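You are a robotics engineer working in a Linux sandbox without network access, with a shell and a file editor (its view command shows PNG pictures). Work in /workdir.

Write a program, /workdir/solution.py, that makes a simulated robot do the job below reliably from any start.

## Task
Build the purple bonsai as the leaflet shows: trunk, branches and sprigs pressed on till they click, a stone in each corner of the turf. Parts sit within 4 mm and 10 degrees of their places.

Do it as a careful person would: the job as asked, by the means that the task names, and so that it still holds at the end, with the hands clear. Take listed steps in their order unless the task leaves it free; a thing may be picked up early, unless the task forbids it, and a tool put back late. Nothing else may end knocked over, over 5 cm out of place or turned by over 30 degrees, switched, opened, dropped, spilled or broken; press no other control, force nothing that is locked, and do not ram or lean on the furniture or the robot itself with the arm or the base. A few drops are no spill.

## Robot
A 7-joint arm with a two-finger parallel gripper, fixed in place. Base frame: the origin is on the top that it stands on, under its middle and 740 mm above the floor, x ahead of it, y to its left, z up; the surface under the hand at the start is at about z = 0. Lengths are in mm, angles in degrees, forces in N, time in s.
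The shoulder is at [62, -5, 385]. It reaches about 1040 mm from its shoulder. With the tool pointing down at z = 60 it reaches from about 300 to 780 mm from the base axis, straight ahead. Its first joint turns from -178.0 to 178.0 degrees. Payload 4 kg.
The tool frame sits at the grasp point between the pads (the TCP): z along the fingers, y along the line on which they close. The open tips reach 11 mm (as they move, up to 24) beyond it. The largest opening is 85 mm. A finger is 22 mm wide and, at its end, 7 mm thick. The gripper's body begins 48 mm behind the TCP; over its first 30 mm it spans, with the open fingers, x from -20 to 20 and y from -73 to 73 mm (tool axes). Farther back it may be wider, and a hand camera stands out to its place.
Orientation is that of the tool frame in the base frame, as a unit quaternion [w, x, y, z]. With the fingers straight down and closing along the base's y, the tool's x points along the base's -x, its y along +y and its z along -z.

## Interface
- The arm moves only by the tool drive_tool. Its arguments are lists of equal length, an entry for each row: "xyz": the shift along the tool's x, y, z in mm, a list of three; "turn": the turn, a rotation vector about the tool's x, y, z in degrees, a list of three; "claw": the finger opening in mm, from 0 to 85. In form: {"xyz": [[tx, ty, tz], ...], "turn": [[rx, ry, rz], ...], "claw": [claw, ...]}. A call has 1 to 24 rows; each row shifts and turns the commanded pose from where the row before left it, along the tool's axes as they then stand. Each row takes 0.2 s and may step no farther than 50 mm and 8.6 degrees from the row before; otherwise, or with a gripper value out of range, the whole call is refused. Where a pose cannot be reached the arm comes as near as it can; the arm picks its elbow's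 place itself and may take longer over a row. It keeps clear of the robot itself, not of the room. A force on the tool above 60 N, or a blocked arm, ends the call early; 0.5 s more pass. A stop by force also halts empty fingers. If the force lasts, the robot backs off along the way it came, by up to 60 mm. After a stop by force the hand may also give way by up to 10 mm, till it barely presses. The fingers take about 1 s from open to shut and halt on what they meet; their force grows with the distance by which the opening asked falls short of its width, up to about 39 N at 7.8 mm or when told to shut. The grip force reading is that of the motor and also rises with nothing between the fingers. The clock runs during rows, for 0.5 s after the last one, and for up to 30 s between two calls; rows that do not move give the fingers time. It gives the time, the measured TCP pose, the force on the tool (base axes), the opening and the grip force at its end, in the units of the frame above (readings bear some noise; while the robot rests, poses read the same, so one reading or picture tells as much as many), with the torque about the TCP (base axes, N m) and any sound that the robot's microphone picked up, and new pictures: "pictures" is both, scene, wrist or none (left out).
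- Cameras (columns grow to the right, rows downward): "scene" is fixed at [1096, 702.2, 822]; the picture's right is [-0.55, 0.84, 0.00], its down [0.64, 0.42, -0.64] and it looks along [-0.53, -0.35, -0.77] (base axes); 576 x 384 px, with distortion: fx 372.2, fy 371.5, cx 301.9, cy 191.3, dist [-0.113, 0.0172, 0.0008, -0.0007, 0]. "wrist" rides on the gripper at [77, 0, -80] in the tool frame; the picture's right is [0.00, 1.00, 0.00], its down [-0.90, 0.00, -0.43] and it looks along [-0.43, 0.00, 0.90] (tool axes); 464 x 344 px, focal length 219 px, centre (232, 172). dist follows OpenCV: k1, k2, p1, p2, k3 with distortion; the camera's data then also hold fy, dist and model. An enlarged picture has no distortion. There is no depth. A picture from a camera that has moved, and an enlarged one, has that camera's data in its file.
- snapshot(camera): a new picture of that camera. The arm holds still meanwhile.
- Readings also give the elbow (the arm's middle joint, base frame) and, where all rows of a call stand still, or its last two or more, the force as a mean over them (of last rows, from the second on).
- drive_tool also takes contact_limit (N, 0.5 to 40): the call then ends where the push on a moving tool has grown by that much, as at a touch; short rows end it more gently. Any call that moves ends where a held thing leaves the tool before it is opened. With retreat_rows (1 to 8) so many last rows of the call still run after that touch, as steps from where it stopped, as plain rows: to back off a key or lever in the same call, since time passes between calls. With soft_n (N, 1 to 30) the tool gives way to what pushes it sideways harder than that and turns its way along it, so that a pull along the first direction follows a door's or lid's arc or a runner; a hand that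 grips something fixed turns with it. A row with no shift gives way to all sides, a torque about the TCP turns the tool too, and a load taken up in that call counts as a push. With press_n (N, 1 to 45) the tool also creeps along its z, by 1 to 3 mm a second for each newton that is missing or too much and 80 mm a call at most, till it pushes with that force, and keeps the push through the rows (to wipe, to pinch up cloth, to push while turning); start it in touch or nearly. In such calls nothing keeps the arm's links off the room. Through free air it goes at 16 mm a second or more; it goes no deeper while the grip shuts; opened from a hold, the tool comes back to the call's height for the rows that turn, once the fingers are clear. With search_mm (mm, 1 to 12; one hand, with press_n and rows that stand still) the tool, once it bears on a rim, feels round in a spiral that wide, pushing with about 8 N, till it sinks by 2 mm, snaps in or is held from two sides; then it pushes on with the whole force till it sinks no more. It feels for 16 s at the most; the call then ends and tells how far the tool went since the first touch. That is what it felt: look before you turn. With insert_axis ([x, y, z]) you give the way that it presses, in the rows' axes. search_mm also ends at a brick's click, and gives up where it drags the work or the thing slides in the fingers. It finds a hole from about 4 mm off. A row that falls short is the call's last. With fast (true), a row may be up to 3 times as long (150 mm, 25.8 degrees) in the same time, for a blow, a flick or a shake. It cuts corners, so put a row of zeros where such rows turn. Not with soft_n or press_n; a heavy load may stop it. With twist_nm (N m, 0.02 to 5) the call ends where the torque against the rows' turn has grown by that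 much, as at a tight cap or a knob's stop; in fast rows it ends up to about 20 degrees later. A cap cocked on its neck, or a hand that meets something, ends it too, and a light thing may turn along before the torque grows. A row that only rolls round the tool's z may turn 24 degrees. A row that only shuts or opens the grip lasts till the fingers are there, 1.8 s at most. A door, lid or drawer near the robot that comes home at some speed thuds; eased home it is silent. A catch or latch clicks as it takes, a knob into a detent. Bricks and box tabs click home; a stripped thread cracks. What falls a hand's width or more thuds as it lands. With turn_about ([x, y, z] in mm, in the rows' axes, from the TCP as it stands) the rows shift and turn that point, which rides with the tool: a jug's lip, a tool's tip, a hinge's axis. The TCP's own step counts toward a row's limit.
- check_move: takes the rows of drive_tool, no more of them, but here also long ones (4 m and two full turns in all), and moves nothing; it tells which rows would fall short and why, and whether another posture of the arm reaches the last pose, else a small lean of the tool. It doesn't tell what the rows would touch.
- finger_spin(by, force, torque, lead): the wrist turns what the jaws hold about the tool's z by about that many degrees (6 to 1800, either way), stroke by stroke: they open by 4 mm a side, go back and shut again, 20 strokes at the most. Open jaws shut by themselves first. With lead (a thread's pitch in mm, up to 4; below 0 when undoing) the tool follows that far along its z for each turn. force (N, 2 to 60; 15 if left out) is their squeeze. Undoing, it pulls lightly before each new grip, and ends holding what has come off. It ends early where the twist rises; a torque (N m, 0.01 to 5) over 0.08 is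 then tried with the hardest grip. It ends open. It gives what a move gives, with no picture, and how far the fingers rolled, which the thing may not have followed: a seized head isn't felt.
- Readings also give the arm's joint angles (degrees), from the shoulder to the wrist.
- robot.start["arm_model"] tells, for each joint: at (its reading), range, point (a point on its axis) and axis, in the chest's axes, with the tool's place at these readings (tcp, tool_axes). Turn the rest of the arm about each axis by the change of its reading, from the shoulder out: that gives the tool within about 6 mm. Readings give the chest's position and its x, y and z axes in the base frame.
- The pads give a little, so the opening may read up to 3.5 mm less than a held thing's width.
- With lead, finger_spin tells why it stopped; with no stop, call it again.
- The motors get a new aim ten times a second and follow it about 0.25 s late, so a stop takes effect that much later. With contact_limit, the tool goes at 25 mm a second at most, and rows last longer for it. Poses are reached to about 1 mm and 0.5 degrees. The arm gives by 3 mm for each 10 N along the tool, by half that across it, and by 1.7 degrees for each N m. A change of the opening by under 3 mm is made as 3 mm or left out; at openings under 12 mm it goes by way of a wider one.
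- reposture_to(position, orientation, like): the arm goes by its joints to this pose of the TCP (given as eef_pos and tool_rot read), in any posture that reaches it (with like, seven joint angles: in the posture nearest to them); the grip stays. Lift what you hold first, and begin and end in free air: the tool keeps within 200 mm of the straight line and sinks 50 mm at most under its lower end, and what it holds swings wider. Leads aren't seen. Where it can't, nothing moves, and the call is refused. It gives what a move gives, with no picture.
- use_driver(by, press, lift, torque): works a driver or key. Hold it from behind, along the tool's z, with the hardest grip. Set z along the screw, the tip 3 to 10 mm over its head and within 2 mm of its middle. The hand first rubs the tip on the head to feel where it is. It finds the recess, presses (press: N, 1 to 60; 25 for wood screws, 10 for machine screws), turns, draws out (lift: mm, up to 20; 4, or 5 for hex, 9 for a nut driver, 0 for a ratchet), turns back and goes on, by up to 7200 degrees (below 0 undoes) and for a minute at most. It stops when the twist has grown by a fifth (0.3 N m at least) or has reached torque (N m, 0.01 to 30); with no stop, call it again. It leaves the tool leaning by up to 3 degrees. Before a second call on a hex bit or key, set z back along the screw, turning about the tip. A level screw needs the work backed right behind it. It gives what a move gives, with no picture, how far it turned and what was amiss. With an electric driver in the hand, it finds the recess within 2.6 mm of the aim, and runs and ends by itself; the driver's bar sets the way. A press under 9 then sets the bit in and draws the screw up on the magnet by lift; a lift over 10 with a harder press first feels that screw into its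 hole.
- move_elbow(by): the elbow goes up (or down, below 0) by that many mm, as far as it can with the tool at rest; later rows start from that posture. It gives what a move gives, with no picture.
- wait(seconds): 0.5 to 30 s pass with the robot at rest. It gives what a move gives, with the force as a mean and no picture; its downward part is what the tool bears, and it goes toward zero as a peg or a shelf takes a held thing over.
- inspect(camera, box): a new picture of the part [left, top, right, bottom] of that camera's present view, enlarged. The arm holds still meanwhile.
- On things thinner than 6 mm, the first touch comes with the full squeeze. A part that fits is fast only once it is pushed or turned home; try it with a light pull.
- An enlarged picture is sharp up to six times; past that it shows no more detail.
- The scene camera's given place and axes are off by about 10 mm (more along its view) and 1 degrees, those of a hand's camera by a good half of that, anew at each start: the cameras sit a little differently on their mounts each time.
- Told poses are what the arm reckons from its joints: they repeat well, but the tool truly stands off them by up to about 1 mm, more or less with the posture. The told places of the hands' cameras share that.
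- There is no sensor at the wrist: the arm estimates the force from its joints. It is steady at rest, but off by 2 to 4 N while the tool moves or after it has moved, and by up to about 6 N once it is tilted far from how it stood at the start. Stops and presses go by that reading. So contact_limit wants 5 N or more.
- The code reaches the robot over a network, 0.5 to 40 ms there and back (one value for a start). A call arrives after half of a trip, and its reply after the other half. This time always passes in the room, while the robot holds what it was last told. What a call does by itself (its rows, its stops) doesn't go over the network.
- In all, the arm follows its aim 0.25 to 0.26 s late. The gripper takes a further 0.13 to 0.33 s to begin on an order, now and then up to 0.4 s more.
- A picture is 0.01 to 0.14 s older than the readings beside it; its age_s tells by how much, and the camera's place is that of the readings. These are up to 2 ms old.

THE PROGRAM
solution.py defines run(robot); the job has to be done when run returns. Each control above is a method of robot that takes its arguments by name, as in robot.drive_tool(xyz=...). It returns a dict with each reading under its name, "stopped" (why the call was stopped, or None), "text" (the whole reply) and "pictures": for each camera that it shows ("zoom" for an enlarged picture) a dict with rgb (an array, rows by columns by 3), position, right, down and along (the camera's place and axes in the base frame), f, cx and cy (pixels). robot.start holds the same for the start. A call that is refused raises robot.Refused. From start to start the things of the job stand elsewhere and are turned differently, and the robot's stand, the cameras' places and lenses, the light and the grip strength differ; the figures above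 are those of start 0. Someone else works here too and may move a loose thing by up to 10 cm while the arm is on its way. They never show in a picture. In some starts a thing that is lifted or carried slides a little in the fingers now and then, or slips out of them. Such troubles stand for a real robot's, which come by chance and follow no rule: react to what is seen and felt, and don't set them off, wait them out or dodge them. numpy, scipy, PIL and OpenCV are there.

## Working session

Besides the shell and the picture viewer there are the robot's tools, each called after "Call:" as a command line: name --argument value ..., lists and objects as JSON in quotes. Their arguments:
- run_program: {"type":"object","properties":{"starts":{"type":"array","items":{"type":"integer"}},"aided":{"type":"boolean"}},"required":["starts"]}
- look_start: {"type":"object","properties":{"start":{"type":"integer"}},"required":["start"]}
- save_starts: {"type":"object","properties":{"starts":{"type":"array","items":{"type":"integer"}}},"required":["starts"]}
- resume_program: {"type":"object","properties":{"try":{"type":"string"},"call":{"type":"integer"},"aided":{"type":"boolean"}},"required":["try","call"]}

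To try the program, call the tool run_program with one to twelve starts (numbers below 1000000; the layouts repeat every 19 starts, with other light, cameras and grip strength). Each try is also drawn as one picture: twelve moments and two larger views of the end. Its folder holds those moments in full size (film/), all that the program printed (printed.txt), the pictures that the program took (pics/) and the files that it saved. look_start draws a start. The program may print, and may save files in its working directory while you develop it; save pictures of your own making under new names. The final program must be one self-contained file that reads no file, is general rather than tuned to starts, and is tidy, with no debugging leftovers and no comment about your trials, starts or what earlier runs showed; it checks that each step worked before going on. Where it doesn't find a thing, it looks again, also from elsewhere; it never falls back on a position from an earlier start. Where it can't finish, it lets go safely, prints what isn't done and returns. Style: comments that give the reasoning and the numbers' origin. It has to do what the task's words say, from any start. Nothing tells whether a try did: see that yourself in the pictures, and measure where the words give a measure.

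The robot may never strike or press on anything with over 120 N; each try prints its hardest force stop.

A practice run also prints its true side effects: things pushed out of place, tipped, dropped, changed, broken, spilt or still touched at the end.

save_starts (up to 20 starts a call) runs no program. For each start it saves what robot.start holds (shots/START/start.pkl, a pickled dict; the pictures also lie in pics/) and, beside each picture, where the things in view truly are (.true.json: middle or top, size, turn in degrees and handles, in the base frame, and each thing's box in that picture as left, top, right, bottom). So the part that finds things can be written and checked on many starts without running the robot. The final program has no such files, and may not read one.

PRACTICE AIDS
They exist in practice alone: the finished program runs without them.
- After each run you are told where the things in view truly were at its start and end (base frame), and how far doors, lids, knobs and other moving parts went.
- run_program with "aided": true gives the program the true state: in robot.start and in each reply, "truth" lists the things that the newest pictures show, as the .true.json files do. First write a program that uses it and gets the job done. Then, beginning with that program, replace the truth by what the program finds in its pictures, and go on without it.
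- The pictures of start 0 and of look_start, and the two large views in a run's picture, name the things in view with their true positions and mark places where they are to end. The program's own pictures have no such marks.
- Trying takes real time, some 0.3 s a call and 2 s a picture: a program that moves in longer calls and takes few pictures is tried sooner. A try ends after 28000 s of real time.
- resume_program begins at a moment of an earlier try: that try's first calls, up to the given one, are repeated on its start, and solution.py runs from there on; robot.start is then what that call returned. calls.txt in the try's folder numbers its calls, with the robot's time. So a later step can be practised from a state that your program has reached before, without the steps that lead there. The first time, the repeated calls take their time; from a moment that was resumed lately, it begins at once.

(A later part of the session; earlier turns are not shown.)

```bash
cd /workdir && cat src/80_bench.py src/50_plan.py exp/state.py
```

```text
# ---------------------------------------------------------------- the work bench: what is where, and moving over it

BLACK_KINDS = (TRUNK, *BRANCHES.values())
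ALL_KINDS = (SPRIG, STONE, *BLACK_KINDS)
LEAFLET = Shape([("white", sheet((-210.4, 210.4), (5, 306)))])
STAND_SCREEN = screen_of([block((-97, 123), (-135, 220), (50, 104)), drum(60, 0, 100, 440, 55, count=8), drum(-55, 175, 100, 600, 35, count=8)])
POT = np.vstack([rounded(117, 72, 14, RIM + 1), rounded(117, 72, 14, 56), rounded(102, 57, 14, 0)])


class Bench:
    def __init__(self, robot):
        self.arm = Arm(robot)
        self.kin = self.arm.kin
        self.planter = self.table = self.leaflet = self.held = None
        self.boards, self.loose = [], []
        self.built = []  # the steps that are done
        self.surveyed, self.stale, self.counted = False, False, 0

    def tree(self):
        return [Part(step.kind, self.planter.pose @ step.seat) for step in self.built]

    def obstacles(self, without=None):
        """Till all things are found, the lowest 130 mm over the table count as taken, and the leaflet as larger."""
        doubt = 3 if self.surveyed else 35
        tent = np.vstack([sheet((-212 - doubt, 212 + doubt), (0, 308 + doubt)) - doubt * EY, block((-212, 212), (0, 260), [0])])
        rims = [chain_balls([(*a, 3), (*b, 3)], 8) for a, b in ((tent[0], tent[1]), (tent[1], tent[3]), (tent[3], tent[2]))]
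        walls = [[0, -1, 0, TABLE_DEPTH - 45], [-1, 0, 0, TABLE_HALF + 250]]  # the bamboo wall's rails; the side wall
        things = [thing for thing in (self.planter, *self.boards, *self.loose, *self.tree()) if thing is not without]
        blocks = [np.float32([[0, 0, 1, 0 if self.surveyed else -130]]), faces(apply(self.leaflet, tent)), *STAND_BLOCKS,
                  *(np.float32([wall] @ inv(self.table)) for wall in walls),
                  *(faces(apply(thing.pose, thing.kind.core)) for thing in things if thing.kind.core is not None)]
        return Obstacles(blocks, [STAND_BALLS, placed_balls(self.leaflet, np.vstack(rims))] + [thing.balls for thing in things])

    def over_table(self, points, margin):
        local = apply(inv(self.table), points)
        return (np.abs(local[..., 0]) < TABLE_HALF - margin) & (local[..., 1] > margin) & (local[..., 1] < TABLE_DEPTH - margin)

    def in_planter(self, points, margin=0):
        return np.all(np.abs(apply(inv(self.planter.pose), points)[..., :2]) - margin < [110, 65], -1)

    def travel(self, q, tool, obstacles):
        """To a tool pose, in a posture near q. What is carried stays over the table, in case it should slip."""
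        q, miss = self.kin.refine(tool, q)
        ends = np.array([self.arm.tool[:3, 3], tool[:3, 3]])

        def allowed(places):
            return self.over_table(places, 60) | (norm((places[:, None] - ends)[..., :2]).min(1) < 70) | (self.held is None)

        load = self.held.balls if self.held else None
        route = find_route(self.kin, obstacles, self.arm.joints, q, round(self.arm.opening), load, allowed) if miss < 2 else None
        log("route", None if route is None else len(route), "miss %.1f" % miss, q.round())  # DEV
        if route is not None:
            self.arm.follow(route)
        return route is not None

    def vantage(self, target, distance, unlike=(), elevations=(88, 70, 55), rolled=False, steep=False):
        """Shows the hand camera a target, from a side (or with a roll) unlike that of earlier views. The target is
        put 12 degrees above the picture's middle, away from the fingers."""
        obstacles = self.obstacles()
        sides = np.vstack([heading(np.arange(0, 360, 30.0 if e < 85 else 360), e) for e in elevations])
        sight = target + sides[:, None] * np.arange(55, distance, 12)[:, None]
        hidden = short_of(np.minimum(obstacles.ball_gap(sight, 0), obstacles.block_gap(sight)), 20) if self.surveyed else 0 * sides[:, 0]
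        axes = frame_zy(-sides, EY)[:, None] @ axis_turns(UP, np.arange(0, 360, 30.0)) @ rot([-12, 0, 0])
        cameras = pose((target + distance * sides)[:, None], axes).reshape(-1, 4, 4)
        tools = cameras @ inv(self.arm.mount)
        cost, q = best_postures(self.kin, obstacles, [tools], self.arm.joints)
        cost += np.repeat(6 * hidden + 3 * steep * norm(sides[:, :2]), axes.shape[1]) + np.where(obstacles.hand_gap(tools, round(self.arm.opening)) > 25, 0, np.inf)
        for view in unlike:
            cost += 5 * short_of(angle_between(cameras[:, :3, 3] - target, view.pose[:3, 3] - target), 42)
            cost += 3 * rolled * short_of(angle_between(cameras[:, :3, 0], view.pose[:3, 0]), 80)
        if not any(self.travel(q[k], tools[k], obstacles) for k in np.argsort(cost)[:6] if np.isfinite(cost[k])):
            if distance > 450:
                raise Trouble("no place to look from")
            self.vantage(target, distance + 90, unlike, elevations, rolled, steep)

    def look_round(self, target, distance, radius, count, elevations=(88, 70, 55), from_above=False):
        views = []
        for _ in range(count):
            self.vantage(target, distance, views, elevations, steep=from_above and not views)
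            views.append(self.arm.look(target, radius).behind([self.held] if self.held else []))
        return views

    def find_room(self, view):
        planter = self.planter.pose if self.planter else find_planter([view])
        leaflet = None if planter is None else find_leaflet([view], planter)
        if leaflet is not None:
            self.planter = self.planter or Part(PLANTER, planter, play=(15, 15, 0.5, 0.05, 0.05, 5))
            self.leaflet, self.table = leaflet, find_table([view], leaflet)
        return leaflet is not None

    def calibrate(self):
        """Finds the planter, and with it how the two cameras really sit. Returns the views."""
        arm = self.arm
        arm.glide(shifted(arm.aim, max(420 - arm.aim[2, 3], 20) * UP))  # the leaflet is 270 mm high
        if not self.find_room(arm.scene) and not self.find_room(arm.look(camera="scene")):
            raise Trouble("the planter and the leaflet are not to be seen")
        DEV["tag"] = "cal"  # DEV
        views = []
        for distance in (400, 300, 260, 330, 260, 400):
            middle = apply(self.planter.pose, [0, 0, 60])
            self.vantage(middle, distance, views, rolled=True)
            views.append(arm.look(middle, 130 if distance < 400 else 220))
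            if len(views) == 1 and (found := find_planter(views)) is not None:
                self.planter.pose = found
        arm.mount = fit([self.planter], views, (20, 15, 10, 6, 4, 3, 2, 1.2, 0.8, 0.6), NOMINAL_MOUNT)
        ends = self.planter.pose @ level_poses([0, 0, 0], 180)
        self.planter.pose = ends[probe_score(ends, DISC_PROBES, views).argmax()]
        arm.mount = fit([self.planter], views, mount=arm.mount)
        log("planter", self.planter.pose[:3, 3], azimuth_of(self.planter.pose[:3, 0]), "match", self.planter.match, probe_score(ends, DISC_PROBES, views), "mount", arm.mount[:3, 3])  # DEV
        if self.planter.match < 0.4:
            raise Trouble("the planter could not be measured")
        return views

    def screened(self, views, pot=True):
        """The views, knowing what stands in the way of the loose parts."""
        screens = [STAND_SCREEN, screen_of([sheet((-215, 215), (0, 312))], self.leaflet)] + bool(pot) * [screen_of([POT], self.planter.pose)]
        return [view.behind(screens + self.tree()) for view in views]

    def assembly(self, play, pivot=(0, 0, 0)):
        """The planter and all that is on it, as one body. Stones lie less exactly, so they only hide things."""
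        solids, limbs = [(COLOURS[colour], corners) for colour, corners in PLANTER.shape.solids], []
        for step in self.built:
            shape = step.kind.shape
            solids += [("hidden" if step.kind is STONE else COLOURS[colour], apply(step.seat, corners)) for colour, corners in shape.solids]
            limbs += [placed_balls(step.seat, limb) for limb in shape.limbs]
        return Body(Shape(solids, limbs), self.planter.pose, play, pivot=pivot)

    def follow_planter(self, views):
        """Finds the planter again, where it was or elsewhere."""
        found = find_planter(views)
        starts = [self.planter.pose, *([] if found is None else found @ level_poses([0, 0, 0], 180))]
        bodies = []
        for start in starts:
            if angle_between(start[:3, 0], self.planter.pose[:3, 0]) < 90:
                bodies.append(self.assembly((8, 8, 0.3, 0.05, 0.05, 4)))
                bodies[-1].pose = start
                fit(bodies[-1:], views, (12, 8, 5, 3, 2, 1.2, 0.8))
        log("follow planter", [(b.pose[:3, 3], b.match) for b in bodies])  # DEV
        best = max(bodies, key=lambda body: body.match)
        if best.match > 0.3:
            self.planter.pose = best.pose

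    def watch_planter(self):
        """Someone may have moved the planter, or the hand may have dragged it. The scene camera tells."""
        DEV["tag"] = "watch"  # DEV
        middle, body = apply(self.planter.pose, [0, 0, 100]), self.assembly((4, 4, 0.3, 0.05, 0.05, 2))
        fit([body], [self.arm.look(middle, 170, "scene")], (7, 5, 3, 2, 1.2, 0.8))
        log("watch", (body.pose - self.planter.pose)[:3, 3], "%.1f" % gap(body.pose, self.planter.pose)[1], "match %.2f" % body.match, body.seen)  # DEV
        if body.seen > 40 and (body.match < 0.3 or np.any(np.greater(gap(body.pose, self.planter.pose), (4, 2)))):
            self.follow_planter([self.arm.look(middle, 300, "scene")])
            self.follow_planter(self.look_round(apply(self.planter.pose, [0, 0, 100]), 330, 160, 2))

    def survey(self, views=()):
        """Looks over both halves of the table with both cameras, and finds everything anew."""
        arm, halves = self.arm, []
        for x in (330, -370):
            DEV["tag"] = "near" if x > 0 else "far"  # DEV
            halves.append(self.look_round(apply(self.table, [x, 240, 20]), 420, 400, 3))
            DEV["tag"] = "scene"  # DEV
            close = arm.look(apply(self.planter.pose, [0, 0, 60]), 150, "scene")
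            if not arm.scene_is_calibrated and (found := calibrate_scene(close, self.planter.pose)) is not None:
                arm.scene.pose, arm.scene_is_calibrated = found, True
                self.find_room(arm.scene)
            halves[-1].append(arm.look(apply(self.table, [-x, 240, 20]), 300, "scene"))
        (*near, far_scene), (*far, near_scene) = halves
        if arm.scene_is_calibrated:
            far_scene.pose = arm.scene.pose
            near, far = near + [near_scene], far + [far_scene]
        if self.counted:
            self.follow_planter([*near, *far])
        leaflet = Body(LEAFLET, self.leaflet, (10, 10, 0.1, 0.1, 0.1, 2))
        fit([leaflet], [view.behind([screen_of([POT], self.planter.pose)]) for view in [*views, *near, *far]], (15, 10, 6, 4, 3, 2))
        log("leaflet match", leaflet.match, (leaflet.pose - self.leaflet)[:3, 3])  # DEV
        self.leaflet, self.surveyed = leaflet.pose, True
        boards = [find_board(kind, self.screened(some), apply(self.table, block(side * np.arange(100, 550, 20), np.arange(100, 450, 20), [0])))
                  for kind, some, side in zip(BOARDS, (near, far), (1, -1))]
        self.boards, self.loose = [board for board in boards if board], []
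        self.take_stock([*views, *near, *far], apply(self.table, [0, 300, 0]), 800, ALL_KINDS)
        self.stale, self.counted = False, len(self.loose) + len(self.built)

    def places(self, middle, radius):
        """A fine grid of points on the table, the boards and the turf, and which of them are in the planter."""
        places = around(middle * [1, 1, 0], radius, 7)
        on_leaflet, in_planter = apply(inv(self.leaflet), places), np.abs(apply(inv(self.planter.pose), places))
        inside = np.all(in_planter < [100, 55, 9], 1)
        free = inside | np.any(in_planter > [112, 67, 9], 1)
        free &= self.over_table(places, -12) & (norm(places - middle * [1, 1, 0]) < radius)
        free &= (np.abs(on_leaflet[:, 0]) > 212) | (on_leaflet[:, 1] < -5)
        for board in self.boards:
            places[np.all(np.abs(apply(inv(board.pose), places)) <= board.kind.core[-1], 1), 2] = BOARD_TOP
        places[inside, 2] = TURF
        return places[free], inside[free]

    def take_stock(self, views, middle, radius, kinds):
        """Finds the loose parts of these kinds round a point. They replace those that were thought to be there."""
        places, inside = self.places(middle, radius)
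        outer, inner = self.screened(views), self.screened(views, pot=False)
        found, turf_too = [], bool(self.counted and inside.any())  # it is bare at first
        for kind, finder in ((SPRIG, find_sprigs), (STONE, find_stones)):
            if kind in kinds:
                found += finder(outer, places[~inside]) + (finder(inner, places[inside]) if turf_too else [])
        for some, level in [(outer, 0)] + [(inner, TURF)] * turf_too:  # the turf is dark and green too
            wanted = [kind for kind in BLACK_KINDS if kind in kinds and all(part.kind is not kind for part in self.built + found)]
            found += find_black_parts(wanted, some, level, lambda p: self.over_table(p, -20) & (norm((p - middle)[:, :2]) < radius + 60)
                                      & (self.in_planter(p, 40) | (level == 0))) if wanted else []
        found = [part for part in found if not any(overlap(part, other) for other in self.tree())]

        def outdated(old):
            in_sight = sum(view.probe("open", ring(old.middle, 12, 6)).min() > 0.5 for view in outer) >= 2
            return (any(new.kind is old.kind and (old.kind in BLACK_KINDS or norm(new.middle - old.middle) < 25) for new in found)
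                    or old.kind in kinds and in_sight and norm((old.middle - middle)[:2]) < radius - 25)

        self.loose = [old for old in self.loose if not outdated(old)] + found
        for part in found:
            part.views = inner if part.middle[2] > TURF else outer
        log("stock", [(p.kind.name[:5], *p.middle.round().astype(int).tolist(), round(float(angle_between(p.pose[:3, 2], UP)))) for p in found], len(self.loose))  # DEV
        return found


# ---------------------------------------------------------------- keeping clear and planning

class Trouble(Exception):
    """A step did not work as planned."""


def faces(corners):
    """The planes (outward normal, offset) of a convex block."""
    return np.unique(ConvexHull(corners).equations.round(4), axis=0).astype(np.float32)


# The robot's own stand, measured in pictures: the plate, the foot under it, the pole and the arm's column.
STAND_BLOCKS = [faces(block((-97, 123), (-135, 220), (50, 104))), faces(drum(0, 0, -10, 60, 115, count=8)),
                faces(drum(-55, 175, 100, 1500, 45, count=8))]
STAND_BALLS = loop_balls([(-89, -127, 96), (115, -127, 96), (115, 212, 96), (-89, 212, 96)], 8, 16)
COLUMN = faces(drum(60, 0, 100, 440, 62, count=8))


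class Obstacles:
    """What the robot has to keep clear of: convex blocks and balls. Gaps are told up to FAR."""

    FAR = 40.0

    def __init__(self, blocks, balls):
        self.blocks, self.balls = blocks, np.vstack(balls)
        self.tree = cKDTree(self.balls[:, :3])

    def block_gap(self, points, radii=0.0, blocks=None):
        """The least gap of each group of balls (groups x balls x 3) to the blocks."""
        points = points.astype(np.float32)
        gaps = np.full(len(points), self.FAR)
        middle = points.mean(1)
        size = norm(points - middle[:, None]).max(1) + np.max(radii)
        for planes in blocks or self.blocks + [COLUMN]:
            near = (middle @ planes[:, :3].T + planes[:, 3]).max(1) < size + self.FAR
            outside = np.full(points[near].shape[:2], -np.inf, np.float32)
            for plane in planes:
                np.maximum(outside, points[near] @ plane[:3] + plane[3], outside)
            gaps[near] = np.minimum(gaps[near], (outside - radii).min(1))
        return gaps

    def ball_gap(self, points, radii):
        distance, nearest = self.tree.query(points, 3, distance_upper_bound=self.FAR + np.max(radii) + 10)
        return np.minimum(((distance - np.r_[self.balls[:, 3], 0][nearest]).min(-1) - radii).min(1), self.FAR)

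    def hand_gap(self, tools, opening, most=FAR):
        near = self.balls[cKDTree(tools[:, :3, 3] - 110 * tools[:, :3, 2]).query(self.balls[:, :3])[0] < 170 + most]
        return np.minimum(self.block_gap(apply(tools, hand_corners(opening))), gap_to_balls(tools, opening, near, most=most))

    def load_gap(self, tools, load):
        points = apply(tools, load[:, :3])
        return np.minimum(self.block_gap(points, load[:, 3]), self.ball_gap(points, load[:, 3]))

    def arm_gap(self, kin, q):
        """The links, about 95 mm thick, as rows of balls."""
        tools, points, _ = kin.chain(q)
        shoulder, elbow, wrist, flange = points[:, 1], points[:, 3], points[:, 5], tools[:, :3, 3] - 255 * tools[:, :3, 2]
        upper = shoulder[:, None] + np.linspace(0.4, 1, 5)[:, None] * (elbow - shoulder)[:, None]
        fore = np.concatenate([elbow[:, None] + np.linspace(0.15, 1, 6)[:, None] * (wrist - elbow)[:, None], flange[:, None]], 1)
        return np.minimum.reduce([self.block_gap(upper, 55, self.blocks), self.block_gap(fore, 52), self.ball_gap(fore, 52)])


JOINT_WEIGHT = np.array([1.0, 1.0, 0.6, 0.8, 0.5, 0.6, 0.25])  # about how far each joint swings the hand
SWIVELS = (0, -25, 25, -55, 55)


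def short_of(value, wish):
    """0 where a value is as good as wished, rising to 1 as it falls to nothing."""
    return np.clip(1 - value / wish, 0, None)


def best_postures(kin, obstacles, stations, near):
    """For tool poses that follow each other on short straight ways (stations x ways x 4 x 4): the cost of each way
    (inf where the arm cannot go it) and the best posture at its first station."""
    q = np.stack([kin.postures(station, SWIVELS) for station in stations])
    slack = kin.slack(q).min(0)
    fine = (slack > 3) & (np.abs(q - q[0]).max((0, 3)) < 50)
    cost = np.full(fine.shape, np.inf)
    if fine.any():
        ways = q[:, fine]
        gap_left = np.min([obstacles.arm_gap(kin, postures) for postures in ways[:2]], 0)
        # A straight wrist or elbow makes small moves of the tool into large ones of the joints.
        bent = short_of(np.abs(ways[..., 5]).min(0), 25) + short_of(ways[..., 3].min(0), 25)
        cost[fine] = np.where(gap_left > 4, 2 * short_of(slack[fine], 15) + 2 * short_of(gap_left, 30) + 2 * bent
                              + np.abs(ways[0] - near) @ JOINT_WEIGHT / 300, np.inf)
    cost += np.tile(np.abs(SWIVELS), 2) / 120
    best = cost.argmin(1)
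    rows = np.arange(len(best))
    return cost[rows, best], q[0, rows, best]


BACK_OFF, LIFT = 70.0, 40.0  # the open hand comes and goes along its fingers; the full hand goes up and down


def rate_grips(kin, obstacles, tools, widths, spare, near, least=1.2):
    """The cost of taking or leaving a thing with the hand at each of these poses, and the postures there."""
    clear = np.full(len(tools), 8.0)
    for width in np.unique(widths):
        for back, up, opening in ([(0, 0, width), (0, 0, width + spare)] + [(b, 0, width + spare) for b in (20, 45, BACK_OFF)]
                                  + [(0, u, width) for u in (15, LIFT)]):
            rows = np.nonzero((widths == width) & (clear > least))[0]
            moved = shifted(tools[rows] @ pose([0, 0, -back]), up * UP)
            over_table = apply(moved, hand_corners(opening))[..., 2].min(1, initial=99) > least
            clear[rows[~over_table]] = least
            if over_table.any():
                rows = rows[over_table]
                clear[rows] = np.minimum(clear[rows], obstacles.hand_gap(moved[over_table], opening, 8) - 0.04 * (back + up))
    cost, q = np.full(len(tools), np.inf), np.zeros((len(tools), 7))
    rows = clear > least
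    if rows.any():
        at = tools[rows]
        cost[rows], q[rows] = best_postures(kin, obstacles, [at, at @ pose([0, 0, -BACK_OFF]), shifted(at, LIFT * UP)], near)
    return cost + 4 * short_of(clear, 7) ** 2, q


def loose_grips(kin, obstacles, part, count=1500):
    """Random pinches on a part's holds, among those that the arm can reach and that keep the hand off the table."""
    random, kind, many = np.random.default_rng(part.failures), part.kind, 20 * count
    holds = kind.holds[random.integers(len(kind.holds), size=many)]
    widths = 2 * holds[:, 3]
    fingers = -heading(random.uniform(0, 360, many), np.degrees(np.arcsin(random.uniform(0.15, 1, many))))
    axes = frame_zy(fingers, np.cross(UP, fingers) + 1e-6) @ axis_turns(UP, random.normal(0, 25, many) + random.choice((0, 180), many))
    upright = fingers[:, 2] < -0.9
    axes[upright] = axes[upright] @ axis_turns(UP, random.uniform(0, 360, upright.sum()))
    depth = random.uniform(3.5, 10, many)  # of the pad past the hold's middle
    tools = pose(apply(part.pose, holds[:, :3]), axes) @ pose(np.column_stack([random.uniform(-5, 5, many), 0 * depth, depth - tip_depth(widths)]))
    rows = np.nonzero((kin.slack(kin.postures(tools, (0, -40, 40))) > 3).any(1))[0][:4 * count]
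    for width in np.unique(widths):
        some = rows[widths[rows] == width]
        rows = np.setdiff1d(rows, some[obstacles.block_gap(apply(tools[some], hand_corners(width + kind.spare))) < 1])
    rows = rows[:count]
    weight_arm = norm(holds[rows, :3] - kind.middle) / 60  # far from its middle a part hangs askew
    return kind.pinches(inv(part.pose) @ tools[rows], widths[rows], 1.5 + weight_arm + short_of(depth[rows], 7))


def find_route(kin, obstacles, start, goal, opening, load=None, allowed=None):
    """Postures to go through, joint by joint, or None. Tries the shortest ways through a cloud of raised postures
    and checks only those. `allowed` says where the tool may be."""

    def gaps(q):
        tools = kin.forward(q)
        found = np.minimum(obstacles.hand_gap(tools, opening, 25), obstacles.arm_gap(kin, q))
        found = found if load is None else np.minimum(found, obstacles.load_gap(tools, load))
        return (found if allowed is None else np.where(allowed(tools[:, :3, 3]), found, -1)), tools[:, :3, 3]

    end_gaps, ends = gaps(np.array([start, goal]))

    def free(q):
        """20 mm to spare, except near an end that is itself closer than that to something."""
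        found, places = gaps(q)
        return found > np.minimum(20, (end_gaps - 1.5 + 0.12 * norm(places[:, None] - ends)).min(1))

    def way_is_free(a, b):
        steps = int(np.abs(b - a) @ JOINT_WEIGHT / 1.8) + 3
        return free(np.linspace(a, b, steps)).all()

    if way_is_free(start, goal):
        return [goal]
    random = np.random.default_rng(0)
    for count, scatter in ((50, 10), (200, 30)):
        share = np.r_[np.zeros(count // 4), np.ones(count // 4), random.random(count // 2)]
        cloud = start + share[:, None] * (goal - start)
        cloud += random.normal(0, scatter, cloud.shape) * (0.15 + 4 * share * (1 - share))[:, None]
        tools = kin.forward(cloud) @ pose(np.outer(random.uniform(0, 80, len(cloud)), -UP))
        cloud = kin.refine(shifted(tools, np.outer(random.uniform(0, 10 * scatter + 130, len(cloud)), UP)), cloud, 4)[0]
        nodes = np.vstack([start, goal, cloud[free(cloud) & (kin.slack(cloud) > 4)]])
        length = norm((nodes[:, None] - nodes) * JOINT_WEIGHT) + 12
        length[0, 1] = length[1, 0] = 0  # no link
        known = set()
        for _ in range(3 * count):
            before = dijkstra(length, indices=1, return_predecessors=True)[1]
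            if before[0] < 0:
                break
            route = [0]
            while route[-1] != 1:
                route.append(before[route[-1]])
            for a, b in zip(route, route[1:]):
                if (a, b) not in known and not way_is_free(nodes[a], nodes[b]):
                    length[a, b] = length[b, a] = 0
                    break
                known.add((a, b))
            else:
                return list(nodes[route[1:]])
    return None


KINDS = {k.name: k for k in (PLANTER, STONE, SPRIG, *BLACK_KINDS, *BOARDS)}
def dump(job, name):
    a = job.arm
    P = lambda p: (p.kind.name, p.pose)
    save(name, dict(table=job.table, leaflet=job.leaflet, planter=job.planter.pose, mount=a.mount, scene=a.scene.pose, cal=a.scene_is_calibrated, aim=a.aim, claw=a.claw,
        boards=[P(p) for p in job.boards], loose=[P(p) for p in job.loose], built=[(s.name, s.measured) for s in job.built], slack=[s.name for s in job.built if not s.fast], counted=job.counted, new=1,
        held=None if job.held is None else (*P(job.held), job.held.width), t=a.reading["t"], reading={k: v for k, v in a.reading.items() if k not in ("truth", "pictures")}, start={k: v for k, v in DEV["start"].items() if k != "truth"}))
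    log("STATE", name, "t", a.reading["t"])
def load(robot, path, steps):
    S = pickle.load(open(path, "rb"))
    now = robot.start
    class R:
        start = S["start"]
    job = Job(R); a = job.arm; a.robot = robot; a.reading = now; DEV["start"] = S["start"]
    if "joint angles" not in now: a.call("wait", seconds=0.5)
    a.mount, a.scene.pose, a.scene_is_calibrated, a.aim, a.claw = S["mount"], S["scene"], S["cal"], S["aim"], S["claw"]
    job.table, job.leaflet, job.surveyed = S["table"], S["leaflet"], True
    job.planter = Part(PLANTER, S["planter"], play=(15, 15, 0.5, 0.05, 0.05, 5))
    job.boards = [Part(KINDS[k], T) for k, T in S["boards"]]; job.loose = [Part(KINDS[k], T) for k, T in S["loose"]]
    for name, seat in S["built"]:
        s = [s for s in steps if s.name == name][0]; s.measured = seat if "new" in S else None; job.built.append(s); s.fast = name not in S.get("slack", ())
    job.counted = S.get("counted", 18)
    if S["held"]:
        k, T, w = S["held"]; job.held = Part(KINDS[k], T, (1.2, 1.0, 1.2, 3, 6, 3)); job.held.held, job.held.width = True, w
        if k == "sprig": job.held.shape = sprig_shape(min(a.opening / 40, 1))
    return job
```

```bash
cd /workdir && cat src/20_vision.py src/30_hand.py
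```

```text
# ---------------------------------------------------------------- pictures and model fitting

# The hand camera's nominal place and axes (right, down, along) in the tool frame, from the robot's description.
NOMINAL_MOUNT = pose([77, 0, -80], frame_zy([-0.4305, 0, 0.9026], [-0.9026, 0, -0.4305]))
MOUNT_PLAY = np.array([6, 6, 12, 0.7, 0.7, 0.7])  # its mounting error, from the same source
ARM_PLAY = np.array([0.3, 0.3, 0.3, 0.05, 0.05, 0.05])  # how far a told tool pose is off, from posture to posture
SCENE_PLAY = np.array([1, 1, 1, 0.1, 0.1, 0.1])  # the same for the scene camera, once it is calibrated

# For each colour, the mix of red, green and blue that drops across its outline against wood, turf or black.
COLOUR_MIX = {
    "black": (-0.7, -0.3, 0), "white": (0, 0.2, 0.8), "grey": (0.5, 0, 0.5), "green": (-1.0, 1.3, -0.3),
    "red": (0.8, -1.0, 0.2), "yellow": (0.4, 0.6, -1.2), "blue": (-0.7, 0, 0.7),
    "stone": (0, 0, 0), "lilac": (0, 0, 0),  # told by their hue instead, as their shaded sides are darker than the table
    "hidden": (0, 0, 0),  # hides what is behind it, but its own outline is not trusted
}
COLOURS = list(COLOUR_MIX)


def colour_masks(rgb):
    """How far each pixel is inside each colour class. Ratios of channels stand changes of light: the wood has
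    red : green : blue of about 1 : 0.83 : 0.61, its shadows are browner, and white has 1 : 0.97 : 0.9."""
    r, g, b = cv2.split(cv2.GaussianBlur(rgb, (0, 0), 0.6) + 5)
    bright = max(np.percentile(r[::4, ::4], 85), 150)
    warm = (b / r)[::4, ::4][(r > 0.6 * bright)[::4, ::4]]
    warm = warm[(warm > 0.45) & (warm < 0.76)]
    pale = 1.25 * np.clip(np.median(warm) if warm.size > 300 else 0.62, 0.57, 0.68)  # between wood and white, in this light
    # A stem has 1.45 : 1 : 1.3 in the light, but 1.35 to 1.8 : 1 : 0.97 in its crown's shade; leaves are deeper purple.
    lilac = np.maximum((np.minimum(r, b) / g - 1.1) / 0.07, np.minimum.reduce([(b / g - 0.86) / 0.06, (r / g - 1.24) / 0.06, (2.1 - r / b) / 0.2]))
    return dict(
        white=np.minimum.reduce([(b / r - pale) / 0.04, (r / g - 0.87) / 0.04, (g / bright - 0.55) / 0.08]),
        black=np.minimum((0.55 - r / bright) / 0.08, (0.3 * r + 4 - np.abs(r - b)) / 5),
        wood=np.minimum.reduce([(pale - b / r) / 0.04, (1 - g / r) / 0.03, (g / r - 0.6) / 0.05, (r / bright - 0.4) / 0.08]),
        lilac=lilac,
        purple=(np.minimum(r, b) / g - 1.55) / 0.15,
        stem=np.minimum(lilac, (1.6 - (r + b) / 2 / g) / 0.07),
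        pallor=b / r * np.clip(r / bright / 0.6, 0, 1),  # not a class: stones are paler than the table, boards less pale
        green=(g / np.maximum(r, b) - 1.07) / 0.07,
        red=np.minimum((r / np.maximum(g, b) - 1.85) / 0.2, (r - 60) / 15),
        yellow=np.minimum.reduce([(g / b - 2.1) / 0.25, (g / r - 0.68) / 0.04, (r - 70) / 15]),
        blue=np.minimum((b / r - 1.5) / 0.2, (g / r - 1.1) / 0.1))


class View:
    """A picture with its camera, the tool's pose at the time, and the body of the robot, which hides things in it.
    The scene camera has no mount on the hand."""

    def __init__(self, picture, screen, tool, mount=None):
        self.rgb = picture["rgb"].astype(np.float32)
        self.size = np.array(self.rgb.shape[1::-1])
        self.focal = np.array([picture["f"], picture.get("fy", picture["f"])])
        self.centre = np.array([picture["cx"], picture["cy"]]) - 0.5  # told from the corner of the first pixel
        self.dist = np.array(picture.get("dist", [0] * 5), float)
        self.tool, self.screens, self.fixed = tool, [screen], mount is None
        self.pose = told_camera(picture) if self.fixed else tool @ mount
        self.play = SCENE_PLAY if self.fixed else ARM_PLAY
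        self.masks = {}

    def behind(self, screens):
        """The same view with more things in it that only hide others."""
        view = copy(self)
        view.screens, view.masks = self.screens + screens, {}
        return view

    def mask(self, colour):
        """A picture that is 1 where the colour is, -1 where it is not, and 0 where the view is hidden."""
        if not self.masks:
            free = (paint(self, [])[0] < 0).astype(np.float32)
            self.masks = {name: np.clip(value, -1, 1) * free for name, value in colour_masks(self.rgb).items()}
            self.masks["open"] = free
        return self.masks[colour]

    def probe(self, colour, points, leeway=0):
        """The colour's mask at these points; 0 outside the picture. With leeway, it falls off over so many mm."""
        pixels, depth = self.project(points)
        if not leeway:
            return sample(self.mask(colour), pixels, 0) * (depth > 5)
        if (colour, "distance") not in self.masks:
            self.masks[colour, "distance"] = cv2.distanceTransform((self.mask(colour) <= 0).astype(np.uint8), cv2.DIST_L2, 3)
        miss = sample(self.masks[colour, "distance"], pixels) * depth / self.focal[0]
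        return np.maximum(1 - 2 * miss / leeway, -1) * self.probe("open", points)

    def blobs(self, colour, least=3):
        """Middles and areas of the patches of a colour, the largest first."""
        _, _, stats, middles = cv2.connectedComponentsWithStats((self.mask(colour) > 0).astype(np.uint8))
        order = 1 + np.argsort(-stats[1:, cv2.CC_STAT_AREA])
        order = order[stats[order, cv2.CC_STAT_AREA] >= least]
        return middles[order], stats[order, cv2.CC_STAT_AREA]

    def project(self, points):
        """Pixels and depths of points."""
        local = (points - self.pose[:3, 3]) @ self.pose[:3, :3]
        depth = local[..., 2]
        flat = local[..., :2] / np.maximum(depth, 1.0)[..., None]
        if self.dist.any():
            r2 = np.minimum(np.sum(flat ** 2, -1, keepdims=True), 2.0)
            flat = flat * (1 + self.dist[0] * r2 + self.dist[1] * r2 ** 2)
        return flat * self.focal + self.centre, depth

    def rays(self, pixels):
        bent = (np.asarray(pixels, float) - self.centre) / self.focal
        flat = bent
        for _ in range(8 if self.dist.any() else 0):
            r2 = np.sum(flat ** 2, -1, keepdims=True)
            flat = bent / (1 + self.dist[0] * r2 + self.dist[1] * r2 ** 2)
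        return unit(np.concatenate([flat, np.ones_like(flat[..., :1])], -1) @ self.pose[:3, :3].T)

    def on_level(self, pixels, z):
        """Where the rays of these pixels meet the level z."""
        rays = self.rays(pixels)
        return self.pose[:3, 3] + rays * ((z - self.pose[2, 3]) / np.minimum(rays[..., 2], -0.02))[..., None]

    def shows(self, points, border=2):
        pixels, depth = self.project(points)
        return (depth > 5) & np.all((pixels >= border) & (pixels <= self.size - 1 - border), -1)


def told_camera(picture):
    axes = np.stack([picture["right"], picture["down"], picture["along"]], 1)
    return pose(picture["position"], Rotation.from_matrix(axes).as_matrix())


def sample(image, pixels, outside=None):
    """The image's values at pixel positions of any shape, interpolated."""
    flat = np.ascontiguousarray(np.clip(pixels, -1e4, 1e4), np.float32).reshape(-1, 2)
    width = 1024  # remap wants a two-dimensional map of moderate size
    grid = np.zeros((len(flat) // width + 1, width, 2), np.float32)
    grid.reshape(-1, 2)[:len(flat)] = flat
    mode = dict(borderMode=cv2.BORDER_REPLICATE) if outside is None else dict(borderValue=(outside,) * 4)
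    values = cv2.remap(image, grid, None, cv2.INTER_LINEAR, **mode)
    return values.reshape((-1,) + image.shape[2:])[:len(flat)].reshape(pixels.shape[:-1] + image.shape[2:])


def ring(centre, radius, count=32):
    return np.asarray(centre, float) + radius * heading(np.arange(count) * 360.0 / count)


def drum(x, y, low, high, radius, top_radius=None, count=32):
    """The corners of an upright cylinder or cone."""
    return np.vstack([ring([x, y, low], radius, count), ring([x, y, high], top_radius or radius, count)])


def block(xs, ys, zs):
    return np.array([[x, y, z] for x in xs for y in ys for z in zs], float)


class Shape:
    """What a thing looks like: convex solids (colour, corners) and black limbs, chains of balls (x, y, z, radius)."""

    def __init__(self, solids, limbs=()):
        self.solids = [(COLOURS.index(colour), np.asarray(corners, float)) for colour, corners in solids]
        self.limbs = [np.asarray(limb, float) for limb in limbs]

    def pieces(self, eye):
        """Convex pieces (colour, corners) that have the thing's outline as seen from this point of its frame."""
        out = list(self.solids)
        circle = ring([0, 0, 0], 1.0, 16)
        for limb in self.limbs:
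            facing = frame_zy(limb[:, :3] - eye, unit([0.31, 0.83, 0.47]))
            discs = limb[:, None, :3] + limb[:, 3, None, None] * (circle @ np.swapaxes(facing, 1, 2))
            out += [(COLOURS.index("black"), discs[k:k + 2].reshape(-1, 3)) for k in range(len(limb) - 1)]
        return out


class Body:
    """A shape at a pose: in the base frame or, if held, in the tool frame. A fit may move it by about `play`
    (three shifts, three turns, one standard deviation, along its frame's parent axes); None keeps it still."""

    def __init__(self, shape, at, play=None, held=False, pivot=(0, 0, 0)):
        self.shape, self.pose, self.held, self.pivot = shape, at, held, np.array(pivot, float)
        self.play = None if play is None else np.array(play, float)
        self.focus = np.inf  # only the outline within this distance of the pivot counts
        self.match, self.seen, self.seen_in = 0.0, 0, []

    def placed(self, view):
        return view.tool @ self.pose if self.held else self.pose


def screen_of(solids, at=np.eye(4), held=False):
    return Body(Shape([("hidden", corners) for corners in solids]), at, held=held)


def paint(view, bodies):
    """Paints the pieces of the bodies and the view's screens from far to near. Returns the picture of piece numbers (-1: none) and the pieces
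    as (body number, piece number, colour, corners, pixels, outline's corner numbers)."""
    pieces = []
    for number, body in enumerate(bodies + view.screens):
        T = body.placed(view)
        for index, (colour, corners) in enumerate(body.shape.pieces(apply(inv(T), view.pose[:3, 3]))):
            colour = colour if number < len(bodies) else COLOURS.index("hidden")
            corners = apply(T, corners)
            pixels, depth = view.project(corners)
            if depth.min() > 5 and (pixels.max(0) > 0).all() and (pixels.min(0) < view.size).all():
                hull = cv2.convexHull(pixels.astype(np.float32), returnPoints=False)[:, 0]
                pieces.append((norm(corners - view.pose[:3, 3]).max(), (number, index, colour, corners, pixels, hull)))
    pieces = [piece for _, piece in sorted(pieces, key=lambda p: -p[0])]
    label = np.full(view.size[::-1], -1, np.int32)
    for k, (_, _, _, _, pixels, hull) in enumerate(pieces):
        cv2.fillConvexPoly(label, np.round(np.clip(pixels[hull], -3e4, 3e4) * 16).astype(np.int32), k, shift=4)
    return label, pieces


def outline(view, bodies, spacing=4.0):
    """Points along the visible outlines, a few pixels apart, as a dict of arrays; None if there are none."""
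    label, pieces = paint(view, bodies)
    rows = []
    for k, (number, index, colour, corners, pixels, hull) in enumerate(pieces):
        if COLOURS[colour] == "hidden" or len(hull) < 3:
            continue
        after = np.roll(hull, -1)
        side = pixels[after] - pixels[hull]
        length = norm(side)
        ends = np.cumsum(length)
        along = np.arange((k * 0.618 % 1) * spacing, ends[-1], spacing)
        edge = np.searchsorted(ends, along)
        share = 1 - (ends[edge] - along) / np.maximum(length[edge], 1e-9)
        rows.append(np.column_stack([
            corners[hull[edge]] + share[:, None] * (corners[after[edge]] - corners[hull[edge]]),
            unit(side[edge, ::-1] * [1, -1]), np.tile([number, index, colour], (len(edge), 1)),
            hull[edge], after[edge], share]))
    if not rows:
        return None
    rows = np.vstack(rows)
    rows = rows[view.shows(rows[:, :3], 5)]
    pixels, normal, colour = view.project(rows[:, :3])[0], rows[:, 3:5], rows[:, 7]
    colour_of = np.array([p[2] for p in pieces] + [-1])

    def colour_at(offset):
        u, v = np.round(pixels + offset * normal).astype(int).T
        return colour_of[label[v, u]]

    # Only edges count that have the piece's colour on their inside and another one outside.
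    outside, hidden = colour_at(1.6), COLOURS.index("hidden")
    keep = (colour_at(-1.2) == colour) & (outside != hidden) & (outside != colour) & (colour_at(3.5) != colour)
    if not keep.any():
        return None
    rows, mixes = rows[keep], np.array(list(COLOUR_MIX.values()))
    return dict(point=rows[:, :3], normal=rows[:, 3:5], body=rows[:, 5].astype(int), piece=rows[:, 6].astype(int),
                stone=rows[:, 7] == COLOURS.index("stone"), lilac=rows[:, 7] == COLOURS.index("lilac"),
                mix=mixes[rows[:, 7].astype(int)] - mixes[outside[keep]], corners=rows[:, 8:10].astype(int), share=rows[:, 10])


def measure_outline(view, bodies, reach):
    """The outline's points, each with how far outside it (pixels, within reach mm) the picture has its edge,
    how clear that edge is (0 to 1) and how that distance changes as the point moves (pixels per mm)."""
    o = outline(view, bodies)
    if o is None:
        return None
    pixels, depth = view.project(o["point"])
    o["scale"] = view.focal[0] / depth
    step = np.maximum(reach * o["scale"] / 10, 0.4)
    ticks = np.arange(-12, 13)
    line = sample(view.rgb, pixels[:, None] + (step[:, None] * ticks)[..., None] * o["normal"][:, None])

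    def fall(profile):
        return np.pad(profile[:, :-4] + profile[:, 1:-3] - profile[:, 3:-1] - profile[:, 4:], ((0, 0), (2, 2)), "edge") / 2

    drop = fall(np.einsum("nkc,nc->nk", line, o["mix"]))
    r, g, b = (line[o["stone"]] + 5).transpose(2, 0, 1)
    drop[o["stone"]] = 250 * fall(b / np.maximum(r, g)) + 0.3 * np.abs(fall(g))
    r, g, b = (line[o["lilac"]] + 8).transpose(2, 0, 1)
    hue = 200 * fall((r + b) / 2 / g)
    drop[o["lilac"]] = hue + np.clip(0.4 * np.abs(fall(g)), 0, 3 * np.maximum(hue, 0))
    best = np.clip(np.argmax(drop * np.exp(-0.5 * (ticks / 9) ** 2), 1), 3, 21)
    left, middle, right = (drop[np.arange(len(best)), best + k] for k in (-1, 0, 1))
    fine = np.clip(0.5 * (right - left) / np.maximum(2 * middle - left - right, 1e-3), -1, 1)
    o["offset"] = (ticks[best] + fine) * step
    o["clear"] = np.clip((middle / np.minimum(step / 0.7, 1) - 8) / 30, 0, 1)  # grain makes drops of up to 8 levels
    slope = np.sum(o["normal"] * (pixels - view.centre) / view.focal, 1)
    o["pull"] = o["scale"][:, None] * (np.column_stack([o["normal"], -slope]) @ view.pose[:3, :3].T)
    return o


def twist_rows(o, rows, about, axes=np.eye(3)):
    """How the offsets of these rows change with a shift (mm) and a turn (degrees) about a point, along given axes."""
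    pull = o["pull"][rows]
    return np.hstack([pull @ axes, np.radians(np.cross(o["point"][rows] - about, pull)) @ axes])


def fit(bodies, views, reaches=(3, 2, 1.2, 0.8, 0.6), mount=None):
    """Moves the bodies till their outlines lie on the pictures' edges, searching less far in each round.
    Each view's camera may give a little. With a mount, that is fitted too and returned."""
    count = len(bodies)
    first_view = 6 * count + 6
    # Blur fattens a view's outlines by some 0.4 pixels, and a grip makes a sprig's stem look up to 0.6 mm leaner.
    play = np.concatenate([np.full(6, 1e-4) if b.play is None else b.play for b in bodies]
                          + [MOUNT_PLAY if mount is not None else np.full(6, 1e-4)]
                          + [np.r_[view.play, 0.4, 0.6] for view in views])
    state = np.zeros(len(play))
    starts, tools = [b.pose for b in bodies], [v.tool for v in views]
    cameras = [v.pose for v in views]
    first_mount = mount
    for reach in list(reaches) + [None]:
        H, g = np.diag(play ** -2.0), -state / play ** 2
        good, seen = np.zeros((2, len(views), count))
        for k, view in enumerate(views):
            o = measure_outline(view, bodies, reach or reaches[-1])
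            if o is None:
                continue
            J = np.zeros((len(o["offset"]), len(play)))
            column, counts = first_view + 8 * k, np.ones(len(J), bool)
            for number, body in enumerate(bodies):
                rows, pivot = o["body"] == number, apply(body.placed(view), body.pivot)
                counts[rows] = norm(o["point"][rows] - pivot) < body.focus
                J[rows, 6 * number:6 * number + 6] = twist_rows(o, rows, pivot, view.tool[:3, :3] if body.held else np.eye(3))
                if view.fixed or not body.held:
                    J[rows, column:column + 6] = -twist_rows(o, rows, (cameras[k] if view.fixed else tools[k])[:3, 3])
                J[rows, column + 7] = body.held * o["lilac"][rows] * o["scale"][rows]
            if not view.fixed:
                J[:, 6 * count:first_view] = -twist_rows(o, slice(None), view.pose[:3, 3], view.tool[:3, :3])
            J[:, column + 6] = np.hypot(1, 0.6 * o["scale"])  # the models too are fat or lean, by some 0.2 mm
            error = o["offset"] - J[:, column + 6:column + 8] @ state[column + 6:column + 8]
            width = np.maximum(0.3 * (reach or reaches[-1]) * o["scale"], 0.5)
            weight = counts * o["clear"] / (1 + (error / width) ** 2) ** 2 / np.maximum(width, 1.0) ** 2
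            H += J.T @ (J * weight[:, None])
            g += J.T @ (weight * error)
            np.add.at(good[k], o["body"], counts & (o["clear"] > 0.2) & (np.abs(error) < np.maximum(0.55 * o["scale"], 0.9)))
            np.add.at(seen[k], o["body"], counts)
        if reach is None:
            break
        state += np.linalg.solve(H, g)
        for number, body in enumerate(bodies):
            body.pose = nudged(starts[number], state[6 * number:6 * number + 6], apply(starts[number], body.pivot))
        if mount is not None:
            mount = nudged(first_mount, state[6 * count:first_view])
        for k, view in enumerate(views):
            give = state[first_view + 8 * k:]
            if view.fixed:
                view.pose = nudged(cameras[k], give)
            else:
                view.tool = nudged(tools[k], give)
                view.pose = view.tool @ (inv(tools[k]) @ cameras[k] if mount is None else mount)
    for number, body in enumerate(bodies):
        body.seen, body.seen_in = int(seen[:, number].sum()), good[:, number].astype(int)
        body.match = good[:, number].sum() / max(body.seen, 1)
    DEV["H"] = H  # DEV
    for view, tool, camera in zip(views, tools, cameras):
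        view.fitted = view.pose
        view.tool, view.pose = tool, camera if mount is None or view.fixed else tool @ mount
    return mount


# ---------------------------------------------------------------- the gripper

def tip_depth(opening):
    """How far the fingertips reach beyond the TCP: they ride on 57 mm links, from 11 mm when open to 24 when shut."""
    return np.sqrt(57.15 ** 2 - (opening / 2 - 5.5) ** 2) - 32.55


@lru_cache(None)
def hand_boxes(opening):
    """The hand as boxes (low corner, high corner) in the tool frame, measured in pictures of it. Pads come first."""
    h, t = opening / 2, tip_depth(opening)
    finger = [[(-11, h, t - 38), (11, h + 6.5, t)],  # pad
              [(-8, h + 6.5, t - 38), (8, h + 14, t - 6)],  # the finger behind it
              [(-19.5, h, t - 56), (19.5, h + 17, t - 38)],  # inner knuckle
              [(-14, h + 17, t - 56), (14, h + 33, t - 39)],  # outer knuckle
              [(-20, h, -95), (20, max(h + 33, 66), t - 56)]]  # linkage
    boxes = []
    for low, high in finger:
        boxes += [[low, high], [(low[0], -high[1], low[2]), (high[0], -low[1], high[2])]]
    boxes += [[(-20, -43, -95), (20, 43, -48)],  # palm
              [(-32, -40, -100), (32, 40, -62)],  # housing
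              [(-38, -38, -250), (38, 38, -92)],  # wrist
              [(-57, -19, -122), (-36, 19, -80)],  # box on the wrist's back
              [(36, -20, -125), (101, 20, -74)],  # hand camera and its bracket
              [(30, -47, -178), (82, 47, -125)]]  # the arm's own camera housing
    return np.array(boxes, float)


@lru_cache(None)
def hand_corners(opening):
    return np.vstack([block(*box.T) for box in hand_boxes(opening)])


def hand_body(opening):
    """The fingers and the palm as the hand camera sees them: they hide a little more than their boxes."""
    solids = [block(*zip(low - 1, high + 1)) for low, high in hand_boxes(round(opening))[:8]]
    solids.append(block((-20, 26), (-85, 85), (-56, -46)))
    return screen_of(solids, held=True)


def robot_body(kin, q, opening):
    """The whole robot as the scene camera sees it, with room for that camera's own error."""
    tool, points, _ = kin.chain(q)
    ball = np.vstack([drum(0, 0, -45, 45, 40, count=8), ring([0, 0, 0], 60, 8)])
    joints = [[60, 0, 140], points[1], points[3], points[5], tool[:3, 3] - 220 * tool[:3, 2]]
    solids = [np.vstack([ball + a, ball + b]) for a, b in zip(joints, joints[1:])]
    solids += [apply(tool, block(*zip(low - 3, high + 3))) for low, high in hand_boxes(round(opening))]
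    solids += [block((-97, 123), (-135, 220), (50, 104)), drum(-55, 175, 100, 600, 35, count=8)]
    return screen_of(solids)


def gap_to_balls(tools, opening, balls, boxes=slice(None), most=40.0):
    """For each tool pose, the least distance (up to `most`) from the hand's boxes to the balls (x, y, z, radius)."""
    gaps = np.full(len(tools), most)
    low, high = hand_boxes(opening)[boxes].astype(np.float32).transpose(1, 0, 2)
    for first in range(0, len(tools), 256):
        some = tools[first:first + 256]
        local = apply(inv(some), balls[:, :3]).astype(np.float32)
        roomy = (most + balls[:, 3:]).astype(np.float32)
        which, ball = np.nonzero(np.all((local > low.min(0) - roomy) & (local < high.max(0) + roomy), -1))
        points, least = local[which, ball], np.full(len(which), np.inf, np.float32)
        for a, b in zip(low, high):
            outside = np.maximum(np.maximum(a - points, points - b), 0)
            least = np.minimum(least, np.einsum("nk,nk->n", outside, outside))
        np.minimum.at(gaps, first + which, np.sqrt(least) - balls[ball, 3])
    return gaps
```

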